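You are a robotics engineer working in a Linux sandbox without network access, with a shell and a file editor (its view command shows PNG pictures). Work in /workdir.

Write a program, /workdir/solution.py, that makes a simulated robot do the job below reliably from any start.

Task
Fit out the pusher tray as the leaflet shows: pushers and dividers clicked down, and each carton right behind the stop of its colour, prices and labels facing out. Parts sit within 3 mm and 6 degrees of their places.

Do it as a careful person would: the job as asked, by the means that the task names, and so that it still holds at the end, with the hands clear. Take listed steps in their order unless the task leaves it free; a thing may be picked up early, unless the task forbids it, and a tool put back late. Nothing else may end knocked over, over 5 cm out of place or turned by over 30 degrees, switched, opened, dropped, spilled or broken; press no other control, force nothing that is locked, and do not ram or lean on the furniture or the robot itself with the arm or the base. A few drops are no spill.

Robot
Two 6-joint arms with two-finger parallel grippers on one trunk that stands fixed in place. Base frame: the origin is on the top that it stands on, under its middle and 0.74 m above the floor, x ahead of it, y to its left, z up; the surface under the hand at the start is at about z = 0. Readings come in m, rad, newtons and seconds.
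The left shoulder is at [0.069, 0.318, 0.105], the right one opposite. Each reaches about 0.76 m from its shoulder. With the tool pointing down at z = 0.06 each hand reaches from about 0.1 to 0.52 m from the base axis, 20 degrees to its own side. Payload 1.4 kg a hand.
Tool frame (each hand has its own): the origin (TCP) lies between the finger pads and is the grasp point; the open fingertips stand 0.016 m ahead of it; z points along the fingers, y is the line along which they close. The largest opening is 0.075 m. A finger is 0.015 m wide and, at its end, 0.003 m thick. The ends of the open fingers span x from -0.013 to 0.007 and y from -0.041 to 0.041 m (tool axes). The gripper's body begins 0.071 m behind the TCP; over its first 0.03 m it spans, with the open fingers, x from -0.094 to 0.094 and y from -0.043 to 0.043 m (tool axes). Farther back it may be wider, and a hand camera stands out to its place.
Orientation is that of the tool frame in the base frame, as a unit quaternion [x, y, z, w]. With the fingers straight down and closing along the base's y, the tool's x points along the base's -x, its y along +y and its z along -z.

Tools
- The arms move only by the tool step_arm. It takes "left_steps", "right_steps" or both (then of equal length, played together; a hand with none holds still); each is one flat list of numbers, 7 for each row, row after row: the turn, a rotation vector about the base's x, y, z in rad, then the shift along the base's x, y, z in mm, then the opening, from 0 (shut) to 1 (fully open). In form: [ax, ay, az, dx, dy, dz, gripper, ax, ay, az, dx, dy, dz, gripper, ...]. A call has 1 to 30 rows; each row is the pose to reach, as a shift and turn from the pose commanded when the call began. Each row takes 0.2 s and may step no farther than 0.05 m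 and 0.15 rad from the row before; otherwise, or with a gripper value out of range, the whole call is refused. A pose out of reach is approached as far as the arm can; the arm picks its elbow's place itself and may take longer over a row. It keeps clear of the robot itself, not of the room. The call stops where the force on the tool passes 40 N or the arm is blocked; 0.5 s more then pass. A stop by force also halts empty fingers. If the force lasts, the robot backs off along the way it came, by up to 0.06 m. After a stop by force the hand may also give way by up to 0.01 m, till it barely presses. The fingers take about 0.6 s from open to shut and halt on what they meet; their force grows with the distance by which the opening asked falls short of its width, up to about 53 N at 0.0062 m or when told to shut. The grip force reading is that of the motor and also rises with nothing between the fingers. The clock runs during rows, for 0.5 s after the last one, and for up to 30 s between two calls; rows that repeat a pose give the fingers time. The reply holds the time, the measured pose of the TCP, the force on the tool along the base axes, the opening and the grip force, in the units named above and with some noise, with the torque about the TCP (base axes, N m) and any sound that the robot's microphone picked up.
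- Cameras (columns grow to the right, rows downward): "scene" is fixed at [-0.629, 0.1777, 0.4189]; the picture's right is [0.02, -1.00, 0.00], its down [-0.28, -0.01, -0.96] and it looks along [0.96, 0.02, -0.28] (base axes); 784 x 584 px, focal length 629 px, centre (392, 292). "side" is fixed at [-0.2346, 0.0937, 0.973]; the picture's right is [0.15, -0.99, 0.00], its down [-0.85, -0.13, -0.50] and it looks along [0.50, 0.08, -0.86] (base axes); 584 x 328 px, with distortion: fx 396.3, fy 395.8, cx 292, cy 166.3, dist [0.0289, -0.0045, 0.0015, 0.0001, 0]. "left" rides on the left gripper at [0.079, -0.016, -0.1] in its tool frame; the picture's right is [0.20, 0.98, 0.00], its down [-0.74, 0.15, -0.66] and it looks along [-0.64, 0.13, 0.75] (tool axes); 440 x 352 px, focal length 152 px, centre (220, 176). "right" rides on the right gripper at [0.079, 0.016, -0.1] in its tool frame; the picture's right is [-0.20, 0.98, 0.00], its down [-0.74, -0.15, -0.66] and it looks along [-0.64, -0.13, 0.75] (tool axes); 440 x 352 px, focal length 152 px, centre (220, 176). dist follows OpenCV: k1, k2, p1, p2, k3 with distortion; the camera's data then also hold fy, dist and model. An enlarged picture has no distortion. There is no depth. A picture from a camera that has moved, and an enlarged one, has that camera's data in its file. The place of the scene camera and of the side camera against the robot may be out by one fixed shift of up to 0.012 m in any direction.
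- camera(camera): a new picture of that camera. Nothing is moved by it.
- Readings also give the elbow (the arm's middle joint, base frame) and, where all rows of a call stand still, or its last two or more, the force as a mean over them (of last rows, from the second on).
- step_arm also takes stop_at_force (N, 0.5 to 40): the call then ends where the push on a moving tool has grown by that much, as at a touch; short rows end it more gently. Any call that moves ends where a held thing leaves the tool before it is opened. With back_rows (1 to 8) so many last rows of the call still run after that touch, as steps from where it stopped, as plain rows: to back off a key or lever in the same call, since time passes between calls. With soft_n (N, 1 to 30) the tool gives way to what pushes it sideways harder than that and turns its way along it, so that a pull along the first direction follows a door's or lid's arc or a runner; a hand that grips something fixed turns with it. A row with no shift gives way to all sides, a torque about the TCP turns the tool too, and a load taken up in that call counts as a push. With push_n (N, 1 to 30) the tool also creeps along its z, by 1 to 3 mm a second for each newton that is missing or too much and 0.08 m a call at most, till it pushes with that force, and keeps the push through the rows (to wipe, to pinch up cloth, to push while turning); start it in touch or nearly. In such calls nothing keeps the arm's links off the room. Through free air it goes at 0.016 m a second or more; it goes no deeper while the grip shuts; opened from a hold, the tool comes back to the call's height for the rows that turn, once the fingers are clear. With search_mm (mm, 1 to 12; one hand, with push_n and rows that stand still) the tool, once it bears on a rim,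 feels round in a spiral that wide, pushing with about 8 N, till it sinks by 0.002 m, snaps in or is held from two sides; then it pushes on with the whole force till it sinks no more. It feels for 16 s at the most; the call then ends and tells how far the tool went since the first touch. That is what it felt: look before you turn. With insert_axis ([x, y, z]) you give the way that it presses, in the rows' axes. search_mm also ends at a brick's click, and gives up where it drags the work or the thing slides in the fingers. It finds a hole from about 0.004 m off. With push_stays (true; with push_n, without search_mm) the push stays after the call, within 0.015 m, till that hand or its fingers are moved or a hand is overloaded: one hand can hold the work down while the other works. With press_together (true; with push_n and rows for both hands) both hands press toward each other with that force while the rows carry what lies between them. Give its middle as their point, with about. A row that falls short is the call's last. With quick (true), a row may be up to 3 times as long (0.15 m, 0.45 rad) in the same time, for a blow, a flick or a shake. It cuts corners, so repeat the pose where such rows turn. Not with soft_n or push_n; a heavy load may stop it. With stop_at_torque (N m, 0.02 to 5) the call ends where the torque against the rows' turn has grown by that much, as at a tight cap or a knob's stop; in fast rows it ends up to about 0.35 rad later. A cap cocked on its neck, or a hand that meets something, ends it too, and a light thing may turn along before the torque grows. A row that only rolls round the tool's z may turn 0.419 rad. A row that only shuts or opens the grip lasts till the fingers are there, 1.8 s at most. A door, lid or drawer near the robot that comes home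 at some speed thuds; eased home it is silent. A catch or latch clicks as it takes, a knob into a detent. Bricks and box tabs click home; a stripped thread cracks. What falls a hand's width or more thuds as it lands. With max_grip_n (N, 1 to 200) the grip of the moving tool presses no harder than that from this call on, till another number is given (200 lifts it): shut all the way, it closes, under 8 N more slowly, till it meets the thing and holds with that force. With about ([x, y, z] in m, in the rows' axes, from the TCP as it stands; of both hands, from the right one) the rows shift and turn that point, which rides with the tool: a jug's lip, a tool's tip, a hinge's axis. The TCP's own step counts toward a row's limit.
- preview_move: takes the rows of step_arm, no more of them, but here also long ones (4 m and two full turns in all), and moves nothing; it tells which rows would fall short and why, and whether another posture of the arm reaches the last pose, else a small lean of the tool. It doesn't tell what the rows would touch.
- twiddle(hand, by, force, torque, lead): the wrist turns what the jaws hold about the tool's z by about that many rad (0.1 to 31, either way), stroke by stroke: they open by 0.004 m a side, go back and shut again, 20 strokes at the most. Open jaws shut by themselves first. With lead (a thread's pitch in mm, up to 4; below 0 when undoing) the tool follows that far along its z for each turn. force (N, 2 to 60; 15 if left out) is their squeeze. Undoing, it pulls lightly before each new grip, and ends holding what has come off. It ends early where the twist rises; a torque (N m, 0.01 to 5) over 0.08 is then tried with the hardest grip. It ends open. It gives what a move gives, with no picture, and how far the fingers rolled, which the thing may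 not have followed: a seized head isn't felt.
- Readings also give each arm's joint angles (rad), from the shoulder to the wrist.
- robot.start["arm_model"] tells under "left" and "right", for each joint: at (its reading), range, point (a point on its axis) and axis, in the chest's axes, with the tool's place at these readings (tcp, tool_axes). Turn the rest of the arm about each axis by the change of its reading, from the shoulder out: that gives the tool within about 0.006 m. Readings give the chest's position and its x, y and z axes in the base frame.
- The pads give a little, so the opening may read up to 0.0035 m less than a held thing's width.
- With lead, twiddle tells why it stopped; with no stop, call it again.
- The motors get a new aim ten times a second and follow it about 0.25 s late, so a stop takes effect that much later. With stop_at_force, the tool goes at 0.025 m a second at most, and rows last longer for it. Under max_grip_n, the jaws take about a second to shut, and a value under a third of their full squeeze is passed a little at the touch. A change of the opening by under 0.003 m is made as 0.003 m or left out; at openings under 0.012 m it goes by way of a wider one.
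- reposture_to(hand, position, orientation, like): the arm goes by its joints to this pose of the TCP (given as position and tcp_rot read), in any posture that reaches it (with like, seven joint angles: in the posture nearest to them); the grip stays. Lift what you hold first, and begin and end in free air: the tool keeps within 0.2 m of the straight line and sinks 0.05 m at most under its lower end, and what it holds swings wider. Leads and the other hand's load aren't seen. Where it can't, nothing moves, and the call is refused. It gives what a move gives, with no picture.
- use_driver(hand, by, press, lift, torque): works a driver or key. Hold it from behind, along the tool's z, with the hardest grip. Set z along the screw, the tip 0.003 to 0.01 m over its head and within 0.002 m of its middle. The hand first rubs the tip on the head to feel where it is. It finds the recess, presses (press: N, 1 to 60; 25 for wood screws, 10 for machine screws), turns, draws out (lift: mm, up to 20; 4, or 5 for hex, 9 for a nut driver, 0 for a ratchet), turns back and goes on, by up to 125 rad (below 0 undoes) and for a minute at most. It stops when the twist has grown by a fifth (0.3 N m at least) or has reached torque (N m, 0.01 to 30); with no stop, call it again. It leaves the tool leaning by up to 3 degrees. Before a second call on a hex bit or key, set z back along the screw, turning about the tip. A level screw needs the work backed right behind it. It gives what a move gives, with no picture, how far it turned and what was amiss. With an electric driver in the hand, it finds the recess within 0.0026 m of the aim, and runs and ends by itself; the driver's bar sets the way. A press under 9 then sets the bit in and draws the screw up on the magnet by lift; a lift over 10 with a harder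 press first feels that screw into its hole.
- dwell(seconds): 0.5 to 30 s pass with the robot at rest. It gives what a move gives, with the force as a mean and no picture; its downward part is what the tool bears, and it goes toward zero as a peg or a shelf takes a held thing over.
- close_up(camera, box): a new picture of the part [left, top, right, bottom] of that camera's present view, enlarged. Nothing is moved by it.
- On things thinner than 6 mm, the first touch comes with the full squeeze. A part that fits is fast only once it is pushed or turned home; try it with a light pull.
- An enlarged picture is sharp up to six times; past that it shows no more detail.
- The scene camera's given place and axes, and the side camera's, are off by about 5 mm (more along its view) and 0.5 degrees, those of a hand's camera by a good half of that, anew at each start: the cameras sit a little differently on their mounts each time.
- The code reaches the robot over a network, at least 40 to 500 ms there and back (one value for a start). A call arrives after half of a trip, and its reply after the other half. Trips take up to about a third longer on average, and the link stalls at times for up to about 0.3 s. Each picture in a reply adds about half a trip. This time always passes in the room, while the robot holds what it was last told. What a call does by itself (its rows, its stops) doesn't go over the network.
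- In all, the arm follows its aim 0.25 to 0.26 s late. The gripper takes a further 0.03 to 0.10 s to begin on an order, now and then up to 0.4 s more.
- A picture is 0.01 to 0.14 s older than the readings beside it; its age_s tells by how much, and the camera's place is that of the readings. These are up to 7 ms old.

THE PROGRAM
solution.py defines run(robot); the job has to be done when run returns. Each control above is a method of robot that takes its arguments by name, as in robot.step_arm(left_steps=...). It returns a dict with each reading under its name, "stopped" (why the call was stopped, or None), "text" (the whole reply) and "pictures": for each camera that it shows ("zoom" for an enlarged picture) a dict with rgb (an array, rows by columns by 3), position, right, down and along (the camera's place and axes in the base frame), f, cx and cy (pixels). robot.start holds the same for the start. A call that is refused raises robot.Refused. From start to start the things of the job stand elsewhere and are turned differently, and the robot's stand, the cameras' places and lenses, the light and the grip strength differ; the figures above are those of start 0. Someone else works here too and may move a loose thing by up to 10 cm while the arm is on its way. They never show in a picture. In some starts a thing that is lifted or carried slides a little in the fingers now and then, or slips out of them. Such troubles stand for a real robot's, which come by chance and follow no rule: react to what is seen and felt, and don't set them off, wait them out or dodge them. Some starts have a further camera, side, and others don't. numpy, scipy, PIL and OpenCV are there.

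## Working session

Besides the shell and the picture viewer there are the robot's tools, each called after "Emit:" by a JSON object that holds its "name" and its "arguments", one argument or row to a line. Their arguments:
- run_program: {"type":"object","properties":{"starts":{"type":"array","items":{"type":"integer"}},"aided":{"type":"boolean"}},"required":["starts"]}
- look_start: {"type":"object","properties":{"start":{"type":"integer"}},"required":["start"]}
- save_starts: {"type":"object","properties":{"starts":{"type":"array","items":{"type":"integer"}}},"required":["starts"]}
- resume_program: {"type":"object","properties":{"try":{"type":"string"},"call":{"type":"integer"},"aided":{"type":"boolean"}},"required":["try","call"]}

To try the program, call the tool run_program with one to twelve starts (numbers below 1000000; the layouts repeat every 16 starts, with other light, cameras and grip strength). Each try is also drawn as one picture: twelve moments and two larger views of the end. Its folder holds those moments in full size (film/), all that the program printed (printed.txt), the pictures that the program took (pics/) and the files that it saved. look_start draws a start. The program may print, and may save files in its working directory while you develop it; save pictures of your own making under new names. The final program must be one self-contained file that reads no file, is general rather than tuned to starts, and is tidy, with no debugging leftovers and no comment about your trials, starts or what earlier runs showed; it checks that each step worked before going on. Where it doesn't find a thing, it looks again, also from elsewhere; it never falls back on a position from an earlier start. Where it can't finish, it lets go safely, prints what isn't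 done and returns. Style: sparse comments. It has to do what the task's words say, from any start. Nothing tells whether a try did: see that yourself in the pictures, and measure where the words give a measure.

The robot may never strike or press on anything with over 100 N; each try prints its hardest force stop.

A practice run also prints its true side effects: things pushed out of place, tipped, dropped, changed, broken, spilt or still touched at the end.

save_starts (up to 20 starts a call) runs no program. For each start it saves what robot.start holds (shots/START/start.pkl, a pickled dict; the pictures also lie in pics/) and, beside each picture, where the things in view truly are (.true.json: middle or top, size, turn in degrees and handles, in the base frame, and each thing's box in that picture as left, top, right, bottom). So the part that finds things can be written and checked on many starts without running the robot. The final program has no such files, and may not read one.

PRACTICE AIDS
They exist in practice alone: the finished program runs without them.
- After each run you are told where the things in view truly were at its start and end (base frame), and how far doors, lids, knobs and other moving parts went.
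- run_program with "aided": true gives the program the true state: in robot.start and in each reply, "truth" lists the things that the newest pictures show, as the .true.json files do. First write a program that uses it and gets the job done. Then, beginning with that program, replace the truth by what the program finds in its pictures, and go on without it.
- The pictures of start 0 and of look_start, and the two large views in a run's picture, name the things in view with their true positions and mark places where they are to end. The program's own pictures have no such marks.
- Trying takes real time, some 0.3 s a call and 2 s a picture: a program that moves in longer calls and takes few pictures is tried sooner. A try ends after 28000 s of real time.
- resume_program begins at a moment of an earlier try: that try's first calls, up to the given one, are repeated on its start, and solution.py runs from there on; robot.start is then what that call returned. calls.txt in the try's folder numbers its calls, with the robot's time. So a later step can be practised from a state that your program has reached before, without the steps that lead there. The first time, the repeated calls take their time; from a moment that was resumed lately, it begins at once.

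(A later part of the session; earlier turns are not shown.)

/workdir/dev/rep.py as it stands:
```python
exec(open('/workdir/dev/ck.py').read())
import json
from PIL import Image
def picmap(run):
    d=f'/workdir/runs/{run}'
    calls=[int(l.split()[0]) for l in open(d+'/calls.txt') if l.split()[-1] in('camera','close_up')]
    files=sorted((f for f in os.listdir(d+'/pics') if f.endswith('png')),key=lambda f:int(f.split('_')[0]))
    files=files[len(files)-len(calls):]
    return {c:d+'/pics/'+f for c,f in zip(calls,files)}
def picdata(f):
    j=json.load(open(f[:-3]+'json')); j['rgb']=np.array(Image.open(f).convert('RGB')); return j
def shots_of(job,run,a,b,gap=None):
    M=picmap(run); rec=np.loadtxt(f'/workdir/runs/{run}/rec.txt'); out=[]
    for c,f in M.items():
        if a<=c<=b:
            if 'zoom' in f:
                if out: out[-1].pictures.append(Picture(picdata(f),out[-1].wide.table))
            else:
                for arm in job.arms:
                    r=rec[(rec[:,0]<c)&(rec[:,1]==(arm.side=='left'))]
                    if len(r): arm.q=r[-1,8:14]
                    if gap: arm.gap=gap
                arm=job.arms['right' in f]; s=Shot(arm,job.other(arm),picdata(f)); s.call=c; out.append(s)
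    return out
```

```bash
cd /workdir; cat src/70_job.py src/55_plan.py
```

```text
# ---------------------------------------------------------------- the job

class Job(Hands):
    stage = 0

    def free(self, seats):
        return [seat for seat in seats if not any(t.seat is seat for t in self.things)]

    def hindrance(self, thing, seat, seats):
        """How hard the seats of other kinds are to get at with this one filled."""
        spot, total = thing.spot, 0.0
        thing.spot, thing.seat = self.tray.spot, seat
        for other in seats:
            if other.kind is not thing.kind:
                later = next(t for t in self.things if t.kind is other.kind)
                total += min(Planner(self, later, [other]).ends[1].min(), 30)
        thing.spot, thing.seat = spot, None
        return total

    def cheapest(self, seats, most=np.inf):
        """The cost of the best plan for one of the seats, its thing and the seats open to that."""
        best = most, None, None
        for thing in self.things:
            goals = [seat for seat in seats if seat.kind is thing.kind]
            if goals and thing.spot and not thing.seat:
                in_the_way = self.on_tray(thing) or not thing.kind.at_rest(thing.T)
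                extra = self.hindrance(thing, goals[0], seats) / 2 - 25 * in_the_way
                plan = Planner(self, thing, goals).search(best[0] - extra)
                if plan:
                    best = plan[0] + extra, thing, goals
        return best

    def choose(self, seats):
        """The next thing to move and where to: into the tray, or out of the way of what is to go there."""
        cost, *choice = self.cheapest(seats)
        wanted = [t for t in self.loose() if any(seat.kind is t.kind for seat in seats)]
        P = np.array([t.T[:3, 3] for t in wanted] + [(self.tray.T @ seat.at)[:3, 3] for seat in seats])
        for blocker in self.loose(P, 0.16) if cost > 8 else ():
            if blocker.kind in CARTON_KINDS.values() or blocker.kind is DIVIDER_KIND:
                spot, blocker.spot = blocker.spot, None
                relieved = self.cheapest(seats, min(cost, 30) - 3.5)
                blocker.spot = spot
                if relieved[1]:
                    spots = self.free_spots(blocker, 400)
                    away = cdist(spots[:, :3, 3], np.vstack([P, self.tray.T[:3, 3]])).min(1) > 0.22
                    spots = spots[away][np.argsort(np.linalg.norm((spots[away] - spot.T)[:, :3, 3], axis=1))[:24]]
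                    plan = len(spots) and Planner(self, blocker, list(spots)).search(cost - relieved[0])
                    if plan:
                        cost, choice = relieved[0] + max(plan[0], 3.5), (blocker, list(spots))
        if not choice[0]:
            self.forget(wanted + self.missing())
            raise Stuck('no way was found to fit the next part')
        return choice

    def carry(self, thing, goals):
        for _ in range(8):
            plan = Planner(self, thing, goals).search()
            if not plan:
                raise Trouble(f'no way was found for the {thing.name}')
            _, ((arm, grasp, X, how), *rest), skew = plan
            log('STEP', thing.name, 'held' if thing.arm else thing.T[:3, 3] * 1e3, '%.1f' % plan[0], show(plan[1]), round(skew / DEG))  #D
            step = how if thing.arm else 'pick'
            hold = rest[0][:2] if step == 'air' else (arm, grasp)
            try:
                if step == 'pick':
                    self.pick(thing, arm, grasp, skew)
                elif step == 'air':
                    self.hand_over(thing, X, *hold)
                elif step == 'table':
                    self.put(thing, X)
                else:
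                    return Fitting(self, thing, step, X).run()
            except Trouble:
                thing.failures += [(*hold, step)] * (thing.T is not None)
                if thing.arm and isinstance(step, Seat):
                    self.forget(self.missing())
                raise
            if not (rest or thing.arm):
                return
            checkpoint(self)  #D

    def recover(self):
        for arm in self.arms:
            if arm.load:
                arm.send([arm.aim] * 3, 0.0)
                if not arm.holds(arm.load.grasp):
                    arm.load.leave(None)
            elif arm.gap > arm.opening + 1.5 * MM:
                arm.part(min(OPEN, arm.gap + 0.011))
            self.ascend(arm)

    def set_aside(self, thing):
        rest = thing.kind.rests[-1] if thing.kind in STOP_KINDS.values() else np.eye(4)
        self.carry(thing, [thing.home] * (thing.home is not None) + list(self.free_spots(thing, 30) @ rest))

    def check_front(self):
        """Looks over the stops and the cartons that are in the tray."""
        things = [t for t in self.things if t.seat and not t.seat.buttons]
        if things:
            shots = self.aligned(self.inspect(np.vstack([place(t.T, t.shape.corners) for t in things]), 2), self.tray.T)
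            for thing in things:
                self.check_seat(thing, shots)

    def advance(self):
        """Does the next thing that is to be done. False when there is none."""
        held = [t for t in self.things if t.arm]
        unclicked = [t for t in self.things if t.seat and t.seat.buttons and (t.presses_due or not t.clicked)]
        stage, seats = next(((k, free) for k, free in enumerate(map(self.free, STAGES)) if free), (len(STAGES), []))
        if held:
            goals = [seat for seat in seats if seat.kind is held[0].kind]
            if goals and not unclicked and not self.lost() and Planner(self, held[0], goals).search():
                self.carry(held[0], goals)
            else:
                self.set_aside(held[0])
        elif unclicked and unclicked[0].presses_due:
            self.press(unclicked[0])
        elif unclicked:
            unclicked[0].leave(Spot(unclicked[0].T))
            raise Trouble(f'the {unclicked[0].name} does not click')
        elif self.may_slide:
            self.slide_tray()
        else:
            if stage > self.stage:
                self.check_front()
            self.stage = stage
            if not seats:
                return False
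            self.seek()
            self.carry(*self.choose(seats))
            adjust(self.arms, self.sightings)
        return True

    def let_go(self, arm):
        """Puts down what the arm still holds; failing that, lowers it where it is until it bears on something."""
        with suppress(Trouble):
            self.set_aside(arm.load)
        with suppress(Trouble):
            while arm.load and self.space(arm).height(arm.q[None])[0] > 2 * MM:
                arm.creep_to(shift(z=-0.01) @ arm.tool())
        if arm.load:
            arm.load.leave(None)
            self.withdraw(arm, min(OPEN, arm.gap + 0.02))

    def work(self):
        setbacks, shaken = 0, False
        while setbacks < 30:
            checkpoint(self)  #D
            try:
                if shaken:
                    self.recover()
                shaken = False
                if self.table is None:
                    self.survey()
                elif not self.advance():
                    break
            except (Trouble, self.robot.Refused) as trouble:
                print(f'Trying again: {trouble}.')
                log('TROUBLE', trouble); halt(self)  #D
                setbacks, shaken = setbacks + (8 if isinstance(trouble, Stuck) else 1), True

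    def finish(self):
        for arm in self.arms:
            with suppress(Trouble, self.robot.Refused):
                if arm.load:
                    self.let_go(arm)
                self.park(arm)
        left = [seat.kind.name for seats in STAGES for seat in self.free(seats)]
        print('Not in the tray: ' + ', '.join(left) + '.' if left else 'All parts are in the tray.')


def run(robot):
    job = Job(robot)
    try:
        job.work()
    finally:
        job.finish()
# ---------------------------------------------------------------- choosing grasps

class Seat:
    """A place in the tray, the offsets by which a part comes in, the points where it is pressed to click, the height up
    to which it has to stay upright and how far off it may look (mm); and how hard the hand that holds it pushes (N)."""

    def __init__(self, kind, at, entry, push=0, buttons=(), upright=30, play=5):
        self.kind, self.at, self.push = kind, shift(*np.array(at) * MM), push
        self.upright, self.play = upright * MM, play * MM
        self.entry, self.buttons = ([shift(*np.array(p) * MM) for p in points] for points in (entry, buttons))
        passed = [blend(*self.entry[-2:], t) for t in (0.33, 0.67)] if len(entry) > 2 else []
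        self.path = [np.eye(4), *self.entry, *passed, shift(z=0.04)]

    def posture(self, arm, S, E, G):
        X = S @ E
        return arm.leaning(X @ G, X[:3, 3]) if E[2, 3] > self.upright else arm.joints(X @ G)


def stages():
    walls, lanes = lane_places()
    return [[Seat(PUSHER_KIND, (x, 0, FLOOR), [(0, 0, 16)], 8, [(0, -12, 10), (0, -68, 10), (0, 67, 34), (0, -12, 10)])
             for x in lanes],
            [Seat(DIVIDER_KIND, (x, 0, FLOOR), [(aside, 0, 82), (0, 0, 16)], 35, [(0, y, 52) for y in (0, -62, 62, 0)])
             for x, aside in zip(walls, (-5, 2, 2, 0))],
            [Seat(STOP_KINDS[c], (x, -90.7, FLOOR), [(0, -10, 34), (0, 0, 21)], 11, play=3.5)
             for x, c in zip(lanes, LANES)],
            [Seat(CARTON_KINDS[c], (x, -73, 22.3), [(0, 30, 49), (0, 30, 34), (0, 2.5, 6)], upright=50, play=2.9)
             for x, c in zip(lanes, LANES)]]


STAGES = stages()
DONE, ONWARD = -2, -1


def levelled(T, gap, skew=0.0):
    """Tool poses raised off the table and, unless they slant much, set to close level (or at a skew); the direction
    from which each is approached; and whether it can be used."""
    slanted = np.abs(T[..., 2, 1:2]) > 0.25
    y = unit(T[..., :3, 1] * np.where(slanted, 1, (1, 1, 0)) + (1e-6, 0, 0))
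    x = unit(np.cross(y, T[..., :3, 2]) + (0, 1e-6, 0))
    way = unit(UP - y * y[..., 2:])
    if skew:
        axis = np.cross(y, UP)
        x, y = (v * np.cos(skew) + np.cross(axis, v) * np.sin(skew)
                + axis * (axis * v).sum(-1, keepdims=True) * (1 - np.cos(skew)) for v in (x, y))
    L = T.copy()
    L[..., :3, :3] = np.stack([x, y, np.cross(x, y)], -1)
    L = shifted(L, 8 * MM * (T - L)[..., :3, 2])
    lift = np.maximum(0, -carried(L, np.array([(-0.011, 0, 0.016), (0.007, 0, 0.016)]))[..., 2].min(-1))
    L = shifted(L, lift[..., None] * UP)
    return L, way, (lift < 7 * MM) & (L[..., 2, 2] < -0.2) & (lowest(fingers(L, gap)) > -0.5 * MM)


def widened(opening, skew):
    return np.minimum(OPEN, opening + 0.028 * abs(skew))


def strain(arm, Q, grace=0.0):
    """What the first of the postures costs, with all of them within the joints' range."""
    margin = slack(Q) + grace
    tool = forward(Q[0])[3][..., 2, :3]
    cost = 2 * (1 - margin[0] / 0.25).clip(0) ** 2 + (1 - margin.min(0) / 0.06).clip(0)
    cost += 0.8 * (1 + tool[..., 2]) + 1.5 * (tool @ arm.mount[:3, 2] + 0.7).clip(0)
    return np.where(margin.min(0) > 0.02, cost, np.inf)


class Planner:
    """Finds the cheapest chain of grasps that takes a thing to a goal, by way of the table or from hand to hand.

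    A hold is an arm with a grasp. The goals are seats, or poses on the table."""

    def __init__(self, world, thing, goals):
        self.world, self.thing, self.goals = world, thing, goals
        self.grasps = thing.kind.grasps + ([thing.grasp] if thing.arm else [])
        self.G, self.opening, self.parting, self.cost = (
            np.array([getattr(g, name) for g in self.grasps]) for name in ('G', 'opening', 'parting', 'cost'))
        self.grace = np.array([bool(thing.arm) and g is thing.grasp for g in self.grasps])
        self.holds = list(itertools.product(world.arms, self.grasps))
        self.spaces = {arm: world.space(arm, thing, parked=True) for arm in world.arms}
        self.checked = set()

    def penalty(self, step):
        """What earlier failures of a step add to the cost of each hold."""
        total = np.zeros((2, len(self.grasps)))
        for arm, grasp, failed in self.thing.failures:
            D = inv(grasp.G) @ self.G
            alike = (np.linalg.norm(D[:, :3, 3], axis=1) < 0.012) & (D.trace(0, 1, 2) > 3.96)
            total[self.world.arms.index(arm)] += 2.5 * alike * (failed == step)
        return total.ravel()

    def tightness(self, arm, Q, gap, cost, least, ample):
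        """Adds to the costs for postures that come close to something."""
        i = np.flatnonzero(np.isfinite(cost))
        if len(i):
            clear = self.spaces[arm].clearance(Q[:, i].reshape(-1, 6), np.tile(gap[i], len(Q)), True)
            clear = clear.reshape(len(Q), -1).min(0) + 2 * MM * self.grace[i]
            cost[i] += np.where(clear > least, 4 * (1 - clear / ample).clip(0) ** 2, np.inf)
        return cost

    def on_table(self, arm, X, skew=0.0, k=slice(None)):
        T, way, fine = levelled(X @ self.G[k], widened(self.opening[k], skew), skew)
        low, near, high = (shifted(T, d) for d in (0.003 * way, 0.03 * way, 0.03 * way + 0.04 * UP))
        Q = np.array([arm.joints(low), arm.joints(near), arm.leaning(high, high[..., :3, 3])])
        return Q, np.where(fine, strain(arm, Q) + self.cost[k] + 4 * (1 - way[..., 2]), np.inf)

    def in_air(self, arm, X, k=slice(None)):
        Q = np.array([arm.joints(X @ self.G[k] @ shift(z=-back)) for back in (0, 0.03, 0.07)])
        margin = slack(Q).min(0)
        cost = 2 * (1 - margin / 0.3).clip(0) ** 2 + 0.5 * (1 + (X @ self.G[k])[..., 2, 2])
        return Q, np.where(margin > 0.08, cost + self.cost[k], np.inf)

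    def table_cost(self, arm, X, skew=0.0):
        Q, cost = self.on_table(arm, X, skew)
        return self.tightness(arm, Q, widened(self.opening, skew), cost + abs(skew) * 4, 2 * MM, 15 * MM)

    @cached_property
    def picks(self):
        """What it costs to pick the thing up with each hold, and the skew for it. A standing divider gives way."""
        X = self.thing.T
        skews = np.array([0, -12, 12, -24, 24, -36, 36] if self.thing.kind is DIVIDER_KIND and X[2, 2] > 0.98 else [0]) * DEG
        cost = np.array([np.concatenate([self.table_cost(arm, X, skew) for arm in self.world.arms]) for skew in skews])
        return cost.min(0) + self.penalty('pick'), skews[cost.argmin(0)]

    def seat_cost(self, arm, S, seat, flip):
        G = flip @ self.G
        Q = np.array([seat.posture(arm, S, E, G) for E in seat.path])
        cost = np.where(levelled(S @ G, self.parting)[2], strain(arm, Q, 0.02 * self.grace) + self.cost, np.inf)
        return self.tightness(arm, Q, self.parting, cost, 0.5 * MM, 8 * MM)

    @cached_property
    def ends(self):
        """The ways to finish as (the thing's pose, how), and what each costs with each hold."""
        kind, ends, costs = self.thing.kind, [], []
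        for goal in self.goals:
            for F in kind.flips[:2 if kind is DIVIDER_KIND else 1]:
                seat = isinstance(goal, Seat)
                X = self.world.tray.T @ goal.at if seat else goal
                ends.append((X @ F, goal if seat else 'table'))
                costs.append(np.concatenate([self.seat_cost(arm, X, goal, F) if seat else self.table_cost(arm, X @ F)
                                             for arm in self.world.arms]) + self.penalty(ends[-1][1]))
        return ends, np.array(costs)

    @cached_property
    def stations(self):
        """Poses for a change of grasp, whether each is in the air, and what each costs with each hold."""
        world, rng = self.world, np.random.default_rng(len(self.thing.failures))
        spots = world.free_spots(self.thing, 300) if self.thing.kind not in STOP_KINDS.values() else np.zeros((0, 4, 4))
        P = rng.uniform((0.14, -0.15, 0.17), (0.42, 0.2, 0.34), (3000, 3))
        P = P[np.min([shape.distance(place(inv(T), P)) for T, shape in world.fixtures()], axis=0) > 0.12][:1200]
        air = np.array([frame(p, R) for p, R in zip(P, Rotation.random(len(P), rng).as_matrix())])
        air = air @ frame(-self.thing.shape.middle)
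        cost = [np.vstack([way(arm, X)[1] + toll for way, poses, toll in ((self.on_table, spots, 1.5), (self.in_air, air, 3))
                           for X in np.array_split(poses[:, None], 80)]) for arm in world.arms]
        aloft = np.arange(len(cost[0])) >= len(spots)
        penalty = np.where(aloft[:, None], self.penalty('air'), self.penalty('table'))
        return np.concatenate([spots, air]), aloft, np.hstack(cost) + penalty

    def fellows(self, n):
        """The holds that can take the thing from hold n in the air."""
        arm, grasp = self.holds[n]
        other = self.world.other(arm)
        if arm not in grasp.mates:
            count, hand = len(self.thing.kind.grasps), arm.hand(grasp.G, grasp.parting)
            grasp.mates[arm] = room(other.hand(self.G[:count], self.opening[:count]), hand, 3) > 7 * MM
        mates = np.append(grasp.mates[arm], False)[:len(self.grasps)]
        return np.concatenate([mates & (a is other) for a in self.world.arms])

    def posture(self, s, n):
        X, aloft, _ = self.stations
        arm, grasp = self.holds[n]
        return (self.in_air if aloft[s] else self.on_table)(arm, X[s], k=n % len(self.grasps))[0], grasp.opening

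    def works(self, s, n, m):
        """Checks a change from hold n to hold m; what fails is struck from the costs."""
        _, aloft, cost = self.stations
        for k in (n, m):
            if (s, k) not in self.checked and cost[s, k] < np.inf:
                self.checked.add((s, k))
                if self.spaces[self.holds[k][0]].clearance(*self.posture(s, k), True).min() < 0.016:
                    cost[s, k] = np.inf
            if cost[s, k] == np.inf:
                return False
        for j, k in ((n, m), (m, n)) if aloft[s] else ():
            (Q, gap), other = self.posture(s, k), self.holds[k][0]
            if Space(self.holds[j][0], other.body(Q[0], gap)).clearance(*self.posture(s, j)).min() < 4 * MM:
                cost[s, m] = np.inf
                return False
        return True

    def search(self, most=np.inf):
        """The plan's cost and its steps as (arm, grasp, pose at which it ends, how), or None."""
        thing, (ends, finish) = self.thing, self.ends
        if thing.arm:
            begin = np.array([0 if hold == (thing.arm, thing.grasp) else np.inf for hold in self.holds])
        else:
            begin = self.picks[0]
        last = finish.min(0)
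        guess = np.minimum(last, last.min() + 3)
        heap = sorted((c + guess[n], c, n, -1, -1) for n, c in enumerate(begin) if c + guess[n] < np.inf)
        reached, checks = {}, 0

        def offer(n, targets):
            _, aloft, cost = self.stations
            s = np.flatnonzero(cost[:, n] < np.inf)
            total = cost[s, n, None] + cost[np.ix_(s, targets)]
            total[np.ix_(aloft[s], ~self.fellows(n)[targets])] = np.inf
            for k in np.flatnonzero(total.min(0, initial=np.inf) < np.inf):
                c = reached[n][0] + total[:, k].min()
                heapq.heappush(heap, (c + guess[targets[k]], c, targets[k], n, s[total[:, k].argmin()]))

        while heap and heap[0][0] < most and checks < 600:
            _, c, m, n, s = heapq.heappop(heap)
            if m == DONE:
                steps = [(*self.holds[n], *ends[finish[:, n].argmin()])]
                while reached[n][1] >= 0:
                    _, n, s = reached[n]
                    steps.insert(0, (*self.holds[n], self.stations[0][s], 'air' if self.stations[1][s] else 'table'))
                return c, steps, 0.0 if thing.arm else self.picks[1][n]
            if m == ONWARD:
                offer(n, [k for k in range(len(self.holds)) if k not in reached])
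            elif m not in reached:
                checks += n >= 0
                if n >= 0 and not self.works(s, n, m):
                    offer(n, [m])
                    continue
                reached[m] = c, n, s
                heapq.heappush(heap, (c + last[m], c + last[m], DONE, m, -1))
                heapq.heappush(heap, (c + last.min() + 3, c, ONWARD, m, -1))
        return None
```

```bash
cd /workdir; cat src/12_parts.py src/42_kinds.py src/50_world.py; cat dev/dbg.py dev/r0.py dev/b.sh
```

```text
WIDTH = {'red': 44, 'green': 52, 'blue': 60}
LANES = ('red', 'green', 'blue')
FLOOR = 12.3
POCKETS = (-0.078, 0.0, 0.078)


def lane_places():
    """Where the dividers and the middles of the lanes lie across the tray (mm)."""
    walls = np.cumsum([0] + [WIDTH[c] + 8.3 for c in LANES])
    walls -= walls[-1] / 2
    return walls, (walls[1:] + walls[:-1]) / 2


def tray_shape():
    walls, lanes = lane_places()
    notches = sorted([(x, 3.9) for x in walls] + [(x, 13) for x in lanes])
    xs = [-104.5] + [x + s * w / 2 for x, w in notches for s in (-1, 1)] + [104.5]
    solids = [box(-106, 106, -100, 92, 0.5, FLOOR, 2, BLACK), box(-104.5, 104.5, -98, -93.1, FLOOR, 26, 1, RAIL)]
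    for x0, x1 in zip(xs[::2], xs[1::2]):
        solids += [box(x0, x1, s * 80.3, s * 88.3, FLOOR, 22, 1, RAIL) for s in (-1, 1)]
    for x0, x1 in zip([-104.5, *(walls[1:] - 3.5)], [*(walls[:-1] + 3.5), 104.5]):
        solids.append(box(x0, x1, -93.1, -88.3, FLOOR, 26, 1, RAIL))
    return Shape(solids)


def pusher_shape():
    return Shape([box(-14, 14, -79.3, 79.3, 0, 10, 1.5, GREY), box(-6, 6, -87, -79.3, 0, 10, 1.5, GREY),
                  box(-6, 6, 79.3, 87, 0, 10, 1.5, GREY), box(-12.3, 12.3, 56, 76.5, 10, 34, 4, GREY),
                  box(-18.6, 18.6, 35.8, 39.5, 11, 70, 1.2, DARK), box(-8, 8, 39.5, 50, 11, 30, 1.2, DARK)])


def divider_shape():
    arc = [(75 + 12 * np.cos(a), 40 + 12 * np.sin(a)) for a in np.linspace(0, PI / 2, 4)] + [(87, 0)]
    plate = Solid([(x, s * y, z) for x in (-1.5, 1.5) for y, z in arc for s in (-1, 1)], 0.5, PALE)
    return Shape([plate, box(-7, 7, -79.3, 79.3, 0, 6, 1, PALE)])


TRAY, PUSHER, DIVIDER = tray_shape(), pusher_shape(), divider_shape()
STOPS = {c: Shape([box(-w / 2, w / 2, -2, 2, 0, 44, 1, PAINT[c])]) for c, w in WIDTH.items()}
CARTONS = {c: Shape([box(-w / 2, w / 2, -15, 15, 0, 96, 0.5, PAINT[c])]) for c, w in WIDTH.items()}


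def holder_shape():
    solids = [box(-120, 120, -30, 30, 0, 12, 1.5, WOOD)]
    for (x, w), s in itertools.product(((-78, 25), (0, 30), (78, 25)), (-1, 1)):
        solids += [box(x - w - 4.6, x + w + 4.6, s * 2.6, s * 6.6, 12, 24, 0.5, WOOD),
                   box(x + s * (w + 0.6), x + s * (w + 4.6), -2.6, 2.6, 12, 24, 0.5, WOOD)]
    return Shape(solids)


def wedge(x0, x1, section, rgb=BLACK):
    return Shape([Solid([(x, y, z) for x in (x0, x1) for y, z in section], 0, rgb)], 0.02)


HOLDER = holder_shape()
LEAFLET = wedge(-210, 210, ((-76, 2), (74, 262), (74, 2)), PAPER)
LEAFLET_BULK = wedge(-222, 222, ((-84, 0), (74, 274), (190, 274), (190, 0)))
LEAFLET_ZONE = wedge(-370, 260, ((155, 0), (310, 275), (450, 275), (450, 0)))
WALL = Shape([box(-1500, 1500, 425, 600, 0, 1500)])


# ---------------------------------------------------------------- kinds of things

def rests_of(shape):
    """The poses in which a shape stays on a level top."""
    weights = [ConvexHull(s.corners).volume for s in shape.solids]
    centre = np.average([s.corners.mean(0) for s in shape.solids], axis=0, weights=weights)
    rests = []
    for *n, d in ConvexHull(shape.corners).equations:
        T = frame((0, 0, -d), Rotation.align_vectors([-UP], [n])[0].as_matrix())
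        P, c = place(T, shape.corners), place(T, centre)
        margin = -(ConvexHull(P[P[:, 2] < 0.1 * MM, :2]).equations @ (*c[:2], 1)).max()
        if margin > 0.12 * c[2] and not any(R[2, :3] @ T[2, :3] > 0.995 for R in rests):
            rests.append(T)
    return sorted(rests, key=lambda T: -T[2, 2])


class Grasp:
    """The tool's pose on a thing, the width between the pads, their squeeze and how unwelcome the grasp is."""

    def __init__(self, G, width, squeeze, cost):
        self.G, self.width, self.squeeze, self.cost, self.mates = G, width, squeeze, cost, {}
        self.opening, self.parting = min(OPEN, width + 0.024), min(OPEN, width + 0.011)


def pinch(point, axis, width, bite=8, squeeze=200, cost=0.0):
    """Grasps from all round a closing axis, with the fingertips so far beyond the point (mm)."""
    k = 'xyz'.index(axis)
    y, z = np.eye(3)[k], np.eye(3)[k - 1]
    G = frame(np.array(point) * MM, np.c_[np.cross(y, z), y, z])
    return [Grasp(G @ turn(y=a * DEG) @ turn(z=roll) @ shift(z=(bite - 16) * MM), width * MM, squeeze, cost)
            for a in range(0, 360, 15) for roll in (0, PI)]


class Kind:
    """A sort of thing. Its flips leave its shape as it is; its marks tell them apart."""

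    def __init__(self, name, shape, stuff, axes='', rests=None, marks=None, pinches=()):
        self.name, self.shape, self.marks, self.pinches = name, shape, marks, pinches
        self.stuff = [STUFF[s] for s in stuff]
        half_turns = {a: frame(shape.middle) @ turn(**{a: PI}) @ frame(-shape.middle) for a in 'xyz'}
        self.flips = [np.eye(4)] + [half_turns[a] for a in axes]
        self.lookalikes = [half_turns[a] for a in 'xyz' if a not in axes]
        self.rests = rests or rests_of(shape)

    def distance(self, A, B):
        P = self.shape.corners
        return min(np.linalg.norm(place(A @ F, P) - place(B, P), axis=1).max() for F in self.flips)

    def settled(self, T):
        """The nearest pose of rest."""
        m = place(T, self.shape.middle)
        R = min((R @ F for R in self.rests for F in self.flips),
                key=lambda R: np.linalg.norm(R[2, :3] - T[2, :3]) + 10 * abs(place(R, self.shape.middle)[2] - m[2]))
        R = turn(z=yaw_of(T @ inv(R))) @ R
        return shift(*(m - place(R, self.shape.middle))[:2]) @ R

    def at_rest(self, T, within=MM):
        return self.distance(self.settled(T), T) < within

    @cached_property
    def grasps(self):
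        """The grasps in which only the pads touch the thing."""
        grasps = sum(self.pinches, [])
        G, width = np.array([g.G for g in grasps]), np.array([g.width for g in grasps])
        body = [(G, PALM)] + [(G @ shift(0.079, y, -0.1), CAMERA) for y in (-0.016, 0.016)]
        own = [(np.eye(4), self.shape)]
        fine = (room(fingers(G, width + 6 * MM), own) > 0.5 * MM) & (room(body, own) > 8 * MM)
        return list(itertools.compress(grasps, fine))

    @cached_property
    def probes(self):
        """Points on the thing and points just beside it."""
        rng = np.random.default_rng(0)
        on = rng.permutation(self.shape.skin(0.007))
        off = on[rng.integers(len(on), size=3000)] + unit(rng.normal(size=(3000, 3))) * 0.018
        return on, off[self.shape.distance(off) > 0.011]

    @cached_property
    def templates(self):
        """Each pose of rest on the table with the probes in it, one of which is over the origin."""
        templates = []
        for R in self.rests:
            raised = place(R, self.shape.corners)[:, 2].min() > 0.005
            if raised or any(np.allclose((R @ F)[2], S[2], atol=0.004) for S, _, _ in templates for F in self.flips):
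                continue
            on, off = (P[np.abs(P[:, 2] - 0.049) < 0.05] for P in (place(R, P) for P in self.probes))
            anchor = on[np.linalg.norm((on[:110] - on.mean(0))[:, :2], axis=1).argmin()] * (1, 1, 0)
            templates.append((shift(*-anchor) @ R, on[:110] - anchor, off[:70] - anchor))
        return templates


def marks(shape, front, back):
    """Points on both faces, their normals, and whether they are printed over; front and back take x and z in mm."""
    w, d, h = shape.corners.max(0) / MM
    x, z = np.mgrid[8 - w:w - 7.9:(w - 8) / 2, 4:h - 3:4].reshape(2, -1)
    return (np.vstack([np.c_[x, 0 * x + y, z] for y in (-d, d)]) * MM, np.repeat([(0, -1, 0), (0, 1, 0)], len(x), 0),
            np.r_[front(x, z), back(x, z)])


def stop_kind(c):
    price = marks(STOPS[c], lambda x, z: abs(z - 31) < 9, lambda x, z: z < 0)
    side = WIDTH[c] / 2 - 9
    pinches = [pinch((x, 0, z), 'y', 4, bite, cost=abs(x) / 40 + (z != 34) / 2)
               for x in (-side, 0, side) for z, bite in ((39, 6), (34, 8), (10, 8))]
    pinches += [pinch((0, 0, 22), 'x', WIDTH[c], 2, 20, 1), pinch((0, 0, 22), 'z', 44, 2, 20, 1)]
    return Kind(c + ' stop', STOPS[c], [c], 'zxy', [shift(z=0.012)] + rests_of(STOPS[c]), price, pinches)


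def carton_kind(c):
    label = marks(CARTONS[c], lambda x, z: (abs(z - 71) < 16) | (np.hypot(x, z - 33) < 0.28 * WIDTH[c]),
                  lambda x, z: abs(z - 18.5) < 13)
    pinches = [pinch((x, 0, z), 'y', 30, 8, 9, 0.1 * (x != 0)) for x, z in ((0, 77), (-9, 77), (9, 77), (0, 48), (0, 19))]
    pinches += [pinch((0, 0, z), 'x', WIDTH[c], 8, 9, (WIDTH[c] - 36) / 30) for z in (77, 48, 19)]
    return Kind(c + ' carton', CARTONS[c], [c], 'zxy', marks=label, pinches=pinches)


UPRIGHT = [np.eye(4)]
TRAY_KIND = Kind('tray', TRAY, ['dark'], rests=UPRIGHT, pinches=[pinch((x, 84.3, 21), 'y', 8, 6) for x in (-25, 9)])
LEAFLET_KIND = Kind('leaflet', LEAFLET, ['grey', 'dark'], rests=UPRIGHT)
LEAFLET_KIND.probes = [P[P[:, 1] < 0.03] for P in LEAFLET_KIND.probes]  # what is behind it can't be seen
HOLDER_KIND = Kind('stop holder', HOLDER, ['wood'], 'z', UPRIGHT)
PUSHER_KIND = Kind('pusher', PUSHER, ['grey', 'dark'], pinches=[
    pinch((0, 65, 20), 'x', 25), pinch((0, 70, 23), 'x', 25, cost=0.6), pinch((0, -45, 5), 'x', 28, 3, cost=3), pinch((0, 0, 5), 'x', 28, 3, cost=3),
    pinch((0, -45, 5), 'z', 10, 6, cost=2), pinch((0, 0, 5), 'z', 10, 6, cost=2)])
DIVIDER_KIND = Kind('divider', DIVIDER, ['grey'], 'z', pinches=[
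    *(pinch((0, y, 34), 'x', 3, cost=(y / 50) ** 2) for y in (-60, -25, 0, 25, 60)),
    *(pinch((0, y, 26), 'z', 52, 5, 25, 1 + (y / 50) ** 2) for y in (-40, 0, 40))])
STOP_KINDS = {c: stop_kind(c) for c in LANES}
CARTON_KINDS = {c: carton_kind(c) for c in LANES}


# ---------------------------------------------------------------- the table and what stands on it

CRUISE = 0.13
CANOPY = Shape([box(-170, 170, -150, 140, 0, 350)])


class Thing:
    """A thing of the job: not found, resting at a spot, held by an arm or fitted into the tray."""

    def __init__(self, kind):
        self.kind, self.shape, self.name = kind, kind.shape, kind.name
        self.spot = self.arm = self.grasp = self.grip = self.seat = self.last = self.home = None
        self.failures, self.presses_due, self.clicked, self.given_up = [], [], False, False
        self.match, self.doubts = 0.0, 0

    @property
    def T(self):
        if self.arm:
            return self.arm.tool() @ self.grip
        if self.seat:
            return self.spot.T @ self.seat.at
        return self.spot and self.spot.T

    def take(self, arm, grasp, grip):
        self.leave(None)
        self.arm, self.grasp, self.grip, arm.load = arm, grasp, grip, self
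        self.match, self.doubts = 0.0, 0

    def regrip(self, T):
        """Notes where the held thing is in the tool's frame."""
        self.grip, self.grasp = T, Grasp(inv(T), self.grasp.width, self.grasp.squeeze, 0.0)

    def leave(self, spot, seat=None):
        if self.T is not None:
            self.last = self.T
        if self.arm:
            self.arm.load = None
        self.arm, self.spot, self.seat, self.given_up = None, spot, seat, False


class World:
    """What is known of the things, and how the arms get about among them."""

    def __init__(self, robot):
        self.robot = robot
        self.arms = [Arm(robot, side) for side in ('left', 'right')]
        kinds = [TRAY_KIND, LEAFLET_KIND, HOLDER_KIND, *CARTON_KINDS.values(), *STOP_KINDS.values()]
        self.things = [Thing(kind) for kind in kinds + 3 * [PUSHER_KIND] + 4 * [DIVIDER_KIND]]
        self.tray, self.leaflet, self.holder = self.things[:3]
        self.bounds, self.floor, self.table = [], 0.1, None

    def other(self, arm):
        return self.arms[arm is self.arms[0]]

    def scene(self, *but):
        return [(t.T, t.shape) for t in self.things if t.T is not None and t not in but]

    def fixtures(self, but=None):
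        return self.bounds + MAST + [(frame(arm.foot), ARM_FOOT) for arm in self.arms if arm is not but]

    def space(self, arm, but=None, parked=False):
        """What the arm has to keep clear of, with the other arm as it stands or parked."""
        other, load = self.other(arm), arm.load is not but and arm.load
        body = other.body(self.rest_posture(other), OPEN) if parked else other.body(other.q, other.gap)
        return Space(arm, self.scene(but, arm.load, self.leaflet) + self.fixtures(arm) + body,
                     load and (load.grip, load.shape), self.floor)

    def free_spots(self, thing, count):
        """Upright poses, well clear of all else, on the part of the table that is known to be there."""
        low, high = self.table.min_bound, self.table.max_bound
        X = np.array([flat(*p) for p in np.random.default_rng(0).uniform((*low, 0), (*high, 2 * PI), (20 * count, 3))])
        corners = carried(X, thing.shape.corners)[..., :2]
        X = X[(corners @ self.table.equations[:, :2].T + self.table.equations[:, 2]).max((1, 2)) < 0]
        return X[room([(X, thing.shape)], self.scene(thing) + self.fixtures()) >= AMPLE][:count]

    def rest_posture(self, arm):
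        side = np.sign(arm.foot[1])
        Q = np.array([(side * a, -0.62 - back, 1.95 + back, 1.42, PI / 2, 0)
                      for back in (0, 0.25, 0.45) for a in (1.0, 0.5, 1.6, 2.2, 0)] + [(side * 2.5, 0, 1.5, 1.35, PI / 2, 0)])
        body = arm.body(Q, OPEN) + ([(arm.tool(Q) @ arm.load.grip, arm.load.shape)] if arm.load else [])
        over_tray = room(body, [(self.tray.T, CANOPY)] if self.tray.spot else [])
        return Q[(np.minimum(room(body, self.bounds + MAST), 0.025) + 0.1 * over_tray).argmax()]

    def travel(self, arm, q, opening=None):
        space, gap = self.space(arm), max(arm.gap, opening or 0)
        high = min(CRUISE, *space.height(np.array([arm.aim, q]))) - 0.024
        for floor, search in ((high, Route.direct), (0, Route.direct), (high, Route.roundabout)):
            space.floor = max(floor, self.floor)
            waypoints = search(Route(space, arm.aim, q, gap))
            if waypoints:
                return arm.move(waypoints + [q], opening)
        raise NoWay(f'no free way for the {arm.side} arm')

    def ladder(self, arm, T, gap):
        """Postures straight up from a tool pose, to above all that stands on the table if the arm gets there."""
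        poses = shifted(T, np.arange(0, 0.17, 0.016)[:, None] * UP)
        Q, space = arm.leaning(poses, poses[:, :3, 3]), self.space(arm)
        fine = slack(Q) > -0.4
        Q[1:] = Q[1:].clip(np.maximum(LOW, (-9, -9, BEND + 0.3, -9, -9, -9)) + 0.01, HIGH - 0.01)
        clear = space.clearance(Q, gap, True)
        fine &= clear > np.minimum(0.012, np.maximum.accumulate(clear) - 3 * MM)
        fine[1:] &= space.height(Q[:-1]) < CRUISE
        fine[0] = True
        return list(Q[np.logical_and.accumulate(fine)])

    def descend(self, arm, T, opening=None):
        self.park(self.other(arm))
        rungs = self.ladder(arm, T, opening or arm.gap)
        self.travel(arm, rungs[-1], opening)
        if len(rungs) > 1:
            arm.move(rungs[-2::-1] + rungs[:1])

    def ascend(self, arm):
        rungs = self.ladder(arm, arm.tool(arm.aim), arm.gap)
        if len(rungs) > 1:
            arm.move(rungs[1:])

    def park(self, arm):
        q = self.rest_posture(arm)
        if np.abs(arm.aim - q).max() > 0.1:
            self.ascend(arm)
            self.travel(arm, q)


import pickle, time, os, json
np.set_printoptions(linewidth=200, suppress=True, precision=1)
U = np.array([1e3] * 3 + [1 / DEG] * 3)
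T0 = time.time(); CALLS = [0]; TROUBLES = [0]; MAXTROUBLE = 99; STOP = [lambda job: False]
class Halt(Exception): pass
def log(*a):
    with open('log.txt', 'a') as f: print('%4d c%d' % (time.time() - T0, CALLS[0]), *a, file=f)
def log_reply(arm, reply):
    with open('rec.txt', 'a') as f: print(CALLS[0], int(arm.side == 'left'), *np.round(np.r_[arm.aim, arm.q, arm.force, reply[arm.side + '_wrist_torque']], 5), file=f)
    extra = ' '.join(l for l in reply['text'].split('\n') if not l.startswith(tuple(k for k in reply if k != 'text') + ('chest', 'left_', 'right_')))
    if reply['stopped'] or extra.strip() or 'short' in reply['text'] or 'reach' in reply['text']: log('   reply', arm.side, arm.force, reply['stopped'], extra[:400], ' '.join(l for l in reply['text'].split('\n') if 'reach' in l)[:300])
def show(steps):
    return ' '.join('%s[%s w%.0f t%.0f]%s'%(a.side[0],','.join('%.0f'%v for v in g.G[:3,3]*1e3),g.width*1e3,np.arccos(-g.G[2,2])/DEG,h if isinstance(h,str) else '') for a,g,X,h in steps)
def keep(name, shot, fit):
    os.makedirs('fits', exist_ok=True); ims = []
    for p in [p for s in (shot if isinstance(shot, list) else [shot]) for p in s.pictures]:
        im = cv2.resize(p.rgb.clip(0, 255).astype('u1'), (550, 440), interpolation=cv2.INTER_CUBIC); k = 550 / p.size[0]
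        for e in fit.edges:
            if e.pic is p:
                for u, d, w, sc in zip(e.found - e.miss[:, None] * e.normal, e.miss, e.clear, e.scale):
                    cv2.circle(im, tuple(np.round((u * k - .5) * 8).astype(int)), 9, (0, 255, 0) if abs(d) < np.hypot(.8, .00035 * sc) and w > 0 else (255, 0, 0), -1, cv2.LINE_AA, 3)
        ims.append(im)
    if ims: cv2.imwrite('fits/%04d_%s%d.jpg' % (CALLS[0], name, len(os.listdir('fits'))), np.hstack(ims)[..., ::-1])
def halt(job):
    TROUBLES[0] += 1
    if TROUBLES[0] > MAXTROUBLE: raise Halt()
class Counted:
    def __init__(s, r): s.r, s.start, s.Refused = r, r.start, r.Refused
    def __getattr__(s, n):
        def f(**k):
            CALLS[0] += 1; o = getattr(s.r, n)(**k)
            if n == 'camera' and o.get('truth'):
                with open('truth.jsonl', 'a') as g: print(json.dumps([CALLS[0], [{a: b for a, b in t.items() if a in ('name', 'centre', 'yaw', 'tilt')} for t in o['truth']]]), file=g)
            return o
        return f
def singles(robot):
    D = {k: v for k, v in globals().items() if isinstance(v, (type, Kind, Shape)) and getattr(v, '__module__', '') == Kind.__module__}
    for c in LANES: D.update({'sk' + c: STOP_KINDS[c], 'ck' + c: CARTON_KINDS[c], 's' + c: STOPS[c], 'c' + c: CARTONS[c]})
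    for i, st in enumerate(STAGES):
        for j, s in enumerate(st): D['seat%d%d' % (i, j)] = s
    D['robot'] = robot; return D
def dump(obj, robot, f):
    ids = {id(v): k for k, v in singles(robot).items()}
    class P(pickle.Pickler):
        def persistent_id(s, o): return 'none' if isinstance(o, Picture) else ids.get(id(o))
    P(open(f, 'wb')).dump(obj)
def undump(f, robot):
    D = {**singles(robot), 'none': None}
    class Q(pickle.Unpickler):
        def persistent_load(s, k): return D[k]
    return Q(open(f, 'rb')).load()
def checkpoint(job):
    os.makedirs('ck', exist_ok=True); L, job.lookouts = job.lookouts, None
    dump(job, job.robot, 'ck/%d.pkl' % CALLS[0]); job.lookouts = L; log('CK')
    if STOP[0](job): raise Halt()
def restore(robot, run, call):
    import glob
    job = undump(glob.glob('/workdir/runs/%s*/ck/%d.pkl' % (run, call))[0], robot); job.lookouts = {a: lookouts(a) for a in job.arms}; CALLS[0] = call; return job
DROPS = {}
def dropping(thing, when):
    todo = DROPS.get(int(os.getcwd().split('start')[-1].split('_')[0]), []) if 'start' in os.getcwd() else []
    for d in todo:
        if d[0] in thing.name and d[1] == when:
            todo.remove(d); return True
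def drop(arm):
    log('DROP', arm.load.name, arm.load.T[:3, 3] * 1e3); arm.send([arm.aim] * 4, arm.load.grasp.opening); raise Trouble('dropped on purpose')
_pick, _fit = Hands.pick, Fitting.run
def pick2(s, thing, arm, *a):
    _pick(s, thing, arm, *a)
    if dropping(thing, 'lift'): drop(arm)
def fit2(s):
    if dropping(s.thing, 'seat'):
        s.hands.descend(s.arm, shift(0.012, 0.01, 0.07) @ s.over(s.seat.entry[-1])); drop(s.arm)
    _fit(s)
Hands.pick, Fitting.run = pick2, fit2
def run(robot):
    robot = Counted(robot)
    job = restore(robot, *RESUME) if RESUME else Job(robot)
    try:
        job.work()
        job.finish()
    except Halt: print('halted')
    import resource; log('END', resource.getrusage(resource.RUSAGE_SELF).ru_maxrss // 1024, 'MB', '%.0f s cpu' % time.process_time())
#!/bin/bash
# usage: b.sh "python settings"
cd /workdir; (cat src/*.py dev/dbg.py; echo "RESUME = None"; echo "$1"; cat dev/r0.py) > solution.py; python3 -c "import ast;ast.parse(open('solution.py').read())" && python3 dev/names.py solution.py; wc -l solution.py
```

```bash
cd /workdir; cat dev/t74.py; python3 dev/t74.py 028 2>&1 | head -120
```

```text
exec(open('/workdir/dev/rep.py').read())
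import re
PR=Fitting.PROBES
num=lambda s:np.array([float(x) for x in s.replace(',',' ').split()])
for r in sys.argv[1:]:
    d=f'/workdir/runs/{r}'; cks=sorted(int(f[:-4]) for f in os.listdir(d+'/ck')); rec=np.loadtxt(d+'/rec.txt')
    job=load(r,cks[len(cks)//2]); Rt=job.tray.T[:3,:3]; print('==',r,'camera trim',(job.arms[0].trim[10:16]*U)); cur=None
    for l in open(d+'/log.txt'):
        c=int(l[4:].split()[0][1:])
        if 'STEP' in l:
            cur=None
            if ' held ' in l and not re.search(r'\](table|air)',l) and ('pusher' in l or 'divider' in l):
                m=re.search(r'([lr])\[(\S+) w\d+ t(\d+)',l); cur=dict(arm=job.arms[m[1]=='r'],g=num(m[2])*MM,k=0,n=l.split('STEP ')[1][0]); print('\n ',cur['n'],c,m[0],end=': ')
        if cur and ' lower -0.001' in l:
            a=re.findall(r'\[([^\]]*)\]',l); dp,w=num(a[0])*MM,num(a[1])*DEG
            row=rec[rec[:,0]==c][0]; T=cur['arm'].tool(row[8:14]); wb=T[:3,:3]@w
            e=Rt.T@(dp+np.cross(wb,(0,0,-cur['g'][2]))); p=PR[cur['k']%8]; cur['k']+=1
            print('%s(%.1f,%.1f|%.1f z%.0f)'%('OK' if dp[2]<.0045 else '',e[0]*1e3+p[0],e[1]*1e3+p[1],(Rt.T@wb)[2]/DEG,dp[2]*1e3),end=' ')
    print()
Traceback (most recent call last):
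  File "/workdir/dev/t74.py", line 6, in <module>
    d=f'/workdir/runs/{r}'; cks=sorted(int(f[:-4]) for f in os.listdir(d+'/ck')); rec=np.loadtxt(d+'/rec.txt')
                                                            ~~~~~~~~~~^^^^^^^^^
FileNotFoundError: [Errno 2] No such file or directory: '/workdir/runs/028/ck'
```

```bash
cd /workdir; ls runs | tail -30; for s in 67 76; do echo == $s; grep -v '   settle\|   creep\|CK\|reply' runs/028_start$s/log.txt | cut -c1-200 | grep -n 'STEP\|TROUBLE' | head -60; done
```

```text
022_start42
023_start32
023_start33
023_start34
023_start36
024_start33
025_start15
026_start37
026_start41
026_start47
026_start48
026_start52
027_start49
027_start50
027_start51
027_start53
027_start54
027_start55
027_start56
027_start58
027_start63
028_start67
028_start70
028_start71
028_start72
028_start73
028_start74
028_start76
028_start78
028_start79
== 67
47: 323 c159 STEP pusher [142. -72.   0.] 0.8 l[0,63,28 w25 t15] 0
53: 356 c170 STEP pusher held 0.2 l[-0,65,29 w25 t15] 0
76: 606 c217 STEP pusher [516.   16.7   0. ] 5.0 l[0,67,28 w25 t15]table l[0,63,28 w25 t15] 0
82: 686 c228 STEP pusher held 3.8 l[-1,66,26 w25 t14]table l[0,63,28 w25 t15] 0
84: 788 c239 STEP pusher [220.8 382.4   0. ] 0.8 l[0,63,28 w25 t15] 0
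90: 855 c250 STEP pusher held 0.3 l[-1,65,27 w25 t15] 0
110:1289 c297 STEP pusher [ 290.3 -265.9    0. ] 5.2 r[0,63,28 w25 t15]table l[0,63,28 w25 t15] 0
114:1370 c309 STEP pusher held 3.8 r[0,62,26 w25 t14]table l[0,62,26 w25 t14] 0
116:1450 c320 STEP pusher [259.2 -66.2   0. ] 0.8 l[0,63,28 w25 t15] 0
122:1542 c332 STEP pusher held 0.2 l[-1,64,29 w25 t15] 0
151:2013 c395 STEP divider [544.7 163.1   0. ] 1.0 l[0,27,42 w3 t15] 0
157:2071 c406 STEP divider held 0.2 l[-0,28,40 w3 t15] 0
192:2602 c482 STEP divider [657.1 188.9   0. ] 2.8 l[0,-31,40 w3 t45] 0
198:2653 c493 STEP divider held 1.1 l[1,-31,40 w3 t45] 0
209:2789 c518 STEP divider [663.5 312.7   0. ] 3.2 l[0,4,41 w3 t30] 24
215:2842 c531 STEP divider held 0.6 l[-1,5,41 w3 t31] 0
245:3304 c600 TROUBLE the divider does not go in
246:3309 c602 STEP divider held 0.6 l[0,4,40 w3 t30] 0
275:3719 c672 TROUBLE the divider does not go in
276:3724 c674 STEP divider held 3.2 l[0,4,40 w3 t31] 0
305:4167 c743 TROUBLE the divider does not go in
306:4173 c745 STEP divider held 3.2 l[0,4,40 w3 t32] 0
336:4591 c818 TROUBLE the divider does not go in
337:4600 c820 STEP divider held 4.7 l[1,4,39 w3 t36]table l[0,27,42 w3 t15] 0
339:4661 c832 STEP divider [ 189.1 -183.7    0. ] 0.9 l[0,27,42 w3 t15] 0
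344:4704 c845 STEP divider held 0.2 l[-1,26,40 w3 t15] 0
360:4859 c879 STEP divider [580.1 227.8   7.7] 13.5 l[10,5,26 w52 t90]air r[0,-27,42 w3 t15]table l[0,-27,42 w3 t15] 0
363:4897 c889 TROUBLE the left hand did not get hold of the divider
364:4904 c890 STEP divider [580.1 227.8   7.7] 13.9 l[11,43,26 w52 t90]air r[0,0,42 w3 t0]table l[0,-27,42 w3 t15] 0
366:4913 c894 TROUBLE the divider is not where it was
369:4943 c907 STEP divider [561.2 203.6   7.7] 15.2 l[10,-46,26 w52 t90]air r[0,4,41 w3 t30]table l[0,27,42 w3 t15] 0
372:4993 c918 TROUBLE the left hand did not get hold of the divider
== 76
46: 266 c152 STEP pusher [237.1 212.8   0. ] 0.9 l[0,63,28 w25 t15] 0
50: 304 c164 STEP pusher held 0.3 l[0,64,28 w25 t14] 0
65: 378 c195 STEP pusher [ 308.2 -217.7    0. ] 3.9 r[0,65,28 w25 t0]table l[0,63,28 w25 t15] 0
70: 411 c208 STEP pusher held 3.9 r[1,65,28 w25 t1]table l[0,63,28 w25 t15] 0
72: 484 c220 STEP pusher [ 101.9 -132.6    0. ] 0.9 l[0,63,28 w25 t15] 0
74: 511 c226 TROUBLE the pusher is not where it was
78: 579 c242 STEP pusher [351.  -86.4   0. ] 3.9 r[0,65,28 w25 t0]table l[0,63,28 w25 t15] 0
84: 668 c254 STEP pusher held 3.9 r[1,65,28 w25 t1]table l[0,63,28 w25 t15] 0
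86: 750 c265 STEP pusher [275.  -87.7   0. ] 0.9 l[0,63,28 w25 t15] 0
93: 832 c277 STEP pusher held 0.3 l[-1,65,29 w25 t15] 0
114:1215 c324 STEP pusher [  58.6 -163.8    0. ] 5.0 l[0,65,28 w25 t0]table l[0,63,28 w25 t15] 0
118:1299 c336 STEP pusher held 3.9 l[0,66,25 w25 t1]table l[0,63,28 w25 t15] 0
120:1400 c347 STEP pusher [275.8 -89.8   0. ] 0.9 l[0,63,28 w25 t15] 0
126:1458 c358 STEP pusher held 0.3 l[-1,63,30 w25 t14] 0
140:1693 c393 STEP divider [614.6 235.5   0. ] 2.0 l[0,29,41 w3 t30] 0
147:1751 c404 STEP divider held 0.7 l[-1,30,39 w3 t30] 0
187:2109 c479 TROUBLE the divider does not sit right
188:2112 c480 STEP divider [364.4  57.2  17.3] 1.1 l[0,-27,42 w3 t15] 0
193:2166 c492 STEP divider held 0.3 l[0,-26,43 w3 t15] 0
224:2562 c560 STEP divider [619.3 302.9   0. ] 2.3 l[0,-4,41 w3 t30] 12
230:2610 c571 STEP divider held 0.7 l[0,-7,38 w3 t30] 0
242:2756 c598 STEP divider [661.2 419.6   0. ] 4.0 l[0,-27,42 w3 t15] 36
249:2791 c609 STEP divider held 0.2 l[0,-26,45 w3 t13] 0
263:2905 c637 STEP divider [581.  234.3   7.7] 14.0 l[11,3,26 w52 t90]air r[0,-29,41 w3 t30]table l[0,27,42 w3 t15] 0
266:2939 c646 TROUBLE the left hand did not get hold of the divider
267:2946 c647 STEP divider [581.  234.3   7.7] 13.9 l[11,43,26 w52 t90]air r[0,0,42 w3 t0]table l[0,27,42 w3 t15] 0
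270:2986 c657 TROUBLE the left hand did not get hold of the divider
271:2993 c658 STEP divider [581.  234.3   7.7] 14.0 l[10,5,26 w52 t90]air r[0,-27,42 w3 t15]table l[0,27,42 w3 t15] 0
273:3001 c662 TROUBLE the divider is not where it was
276:3024 c675 TROUBLE no way was found to fit the next part
279:3050 c687 TROUBLE no way was found to fit the next part
```

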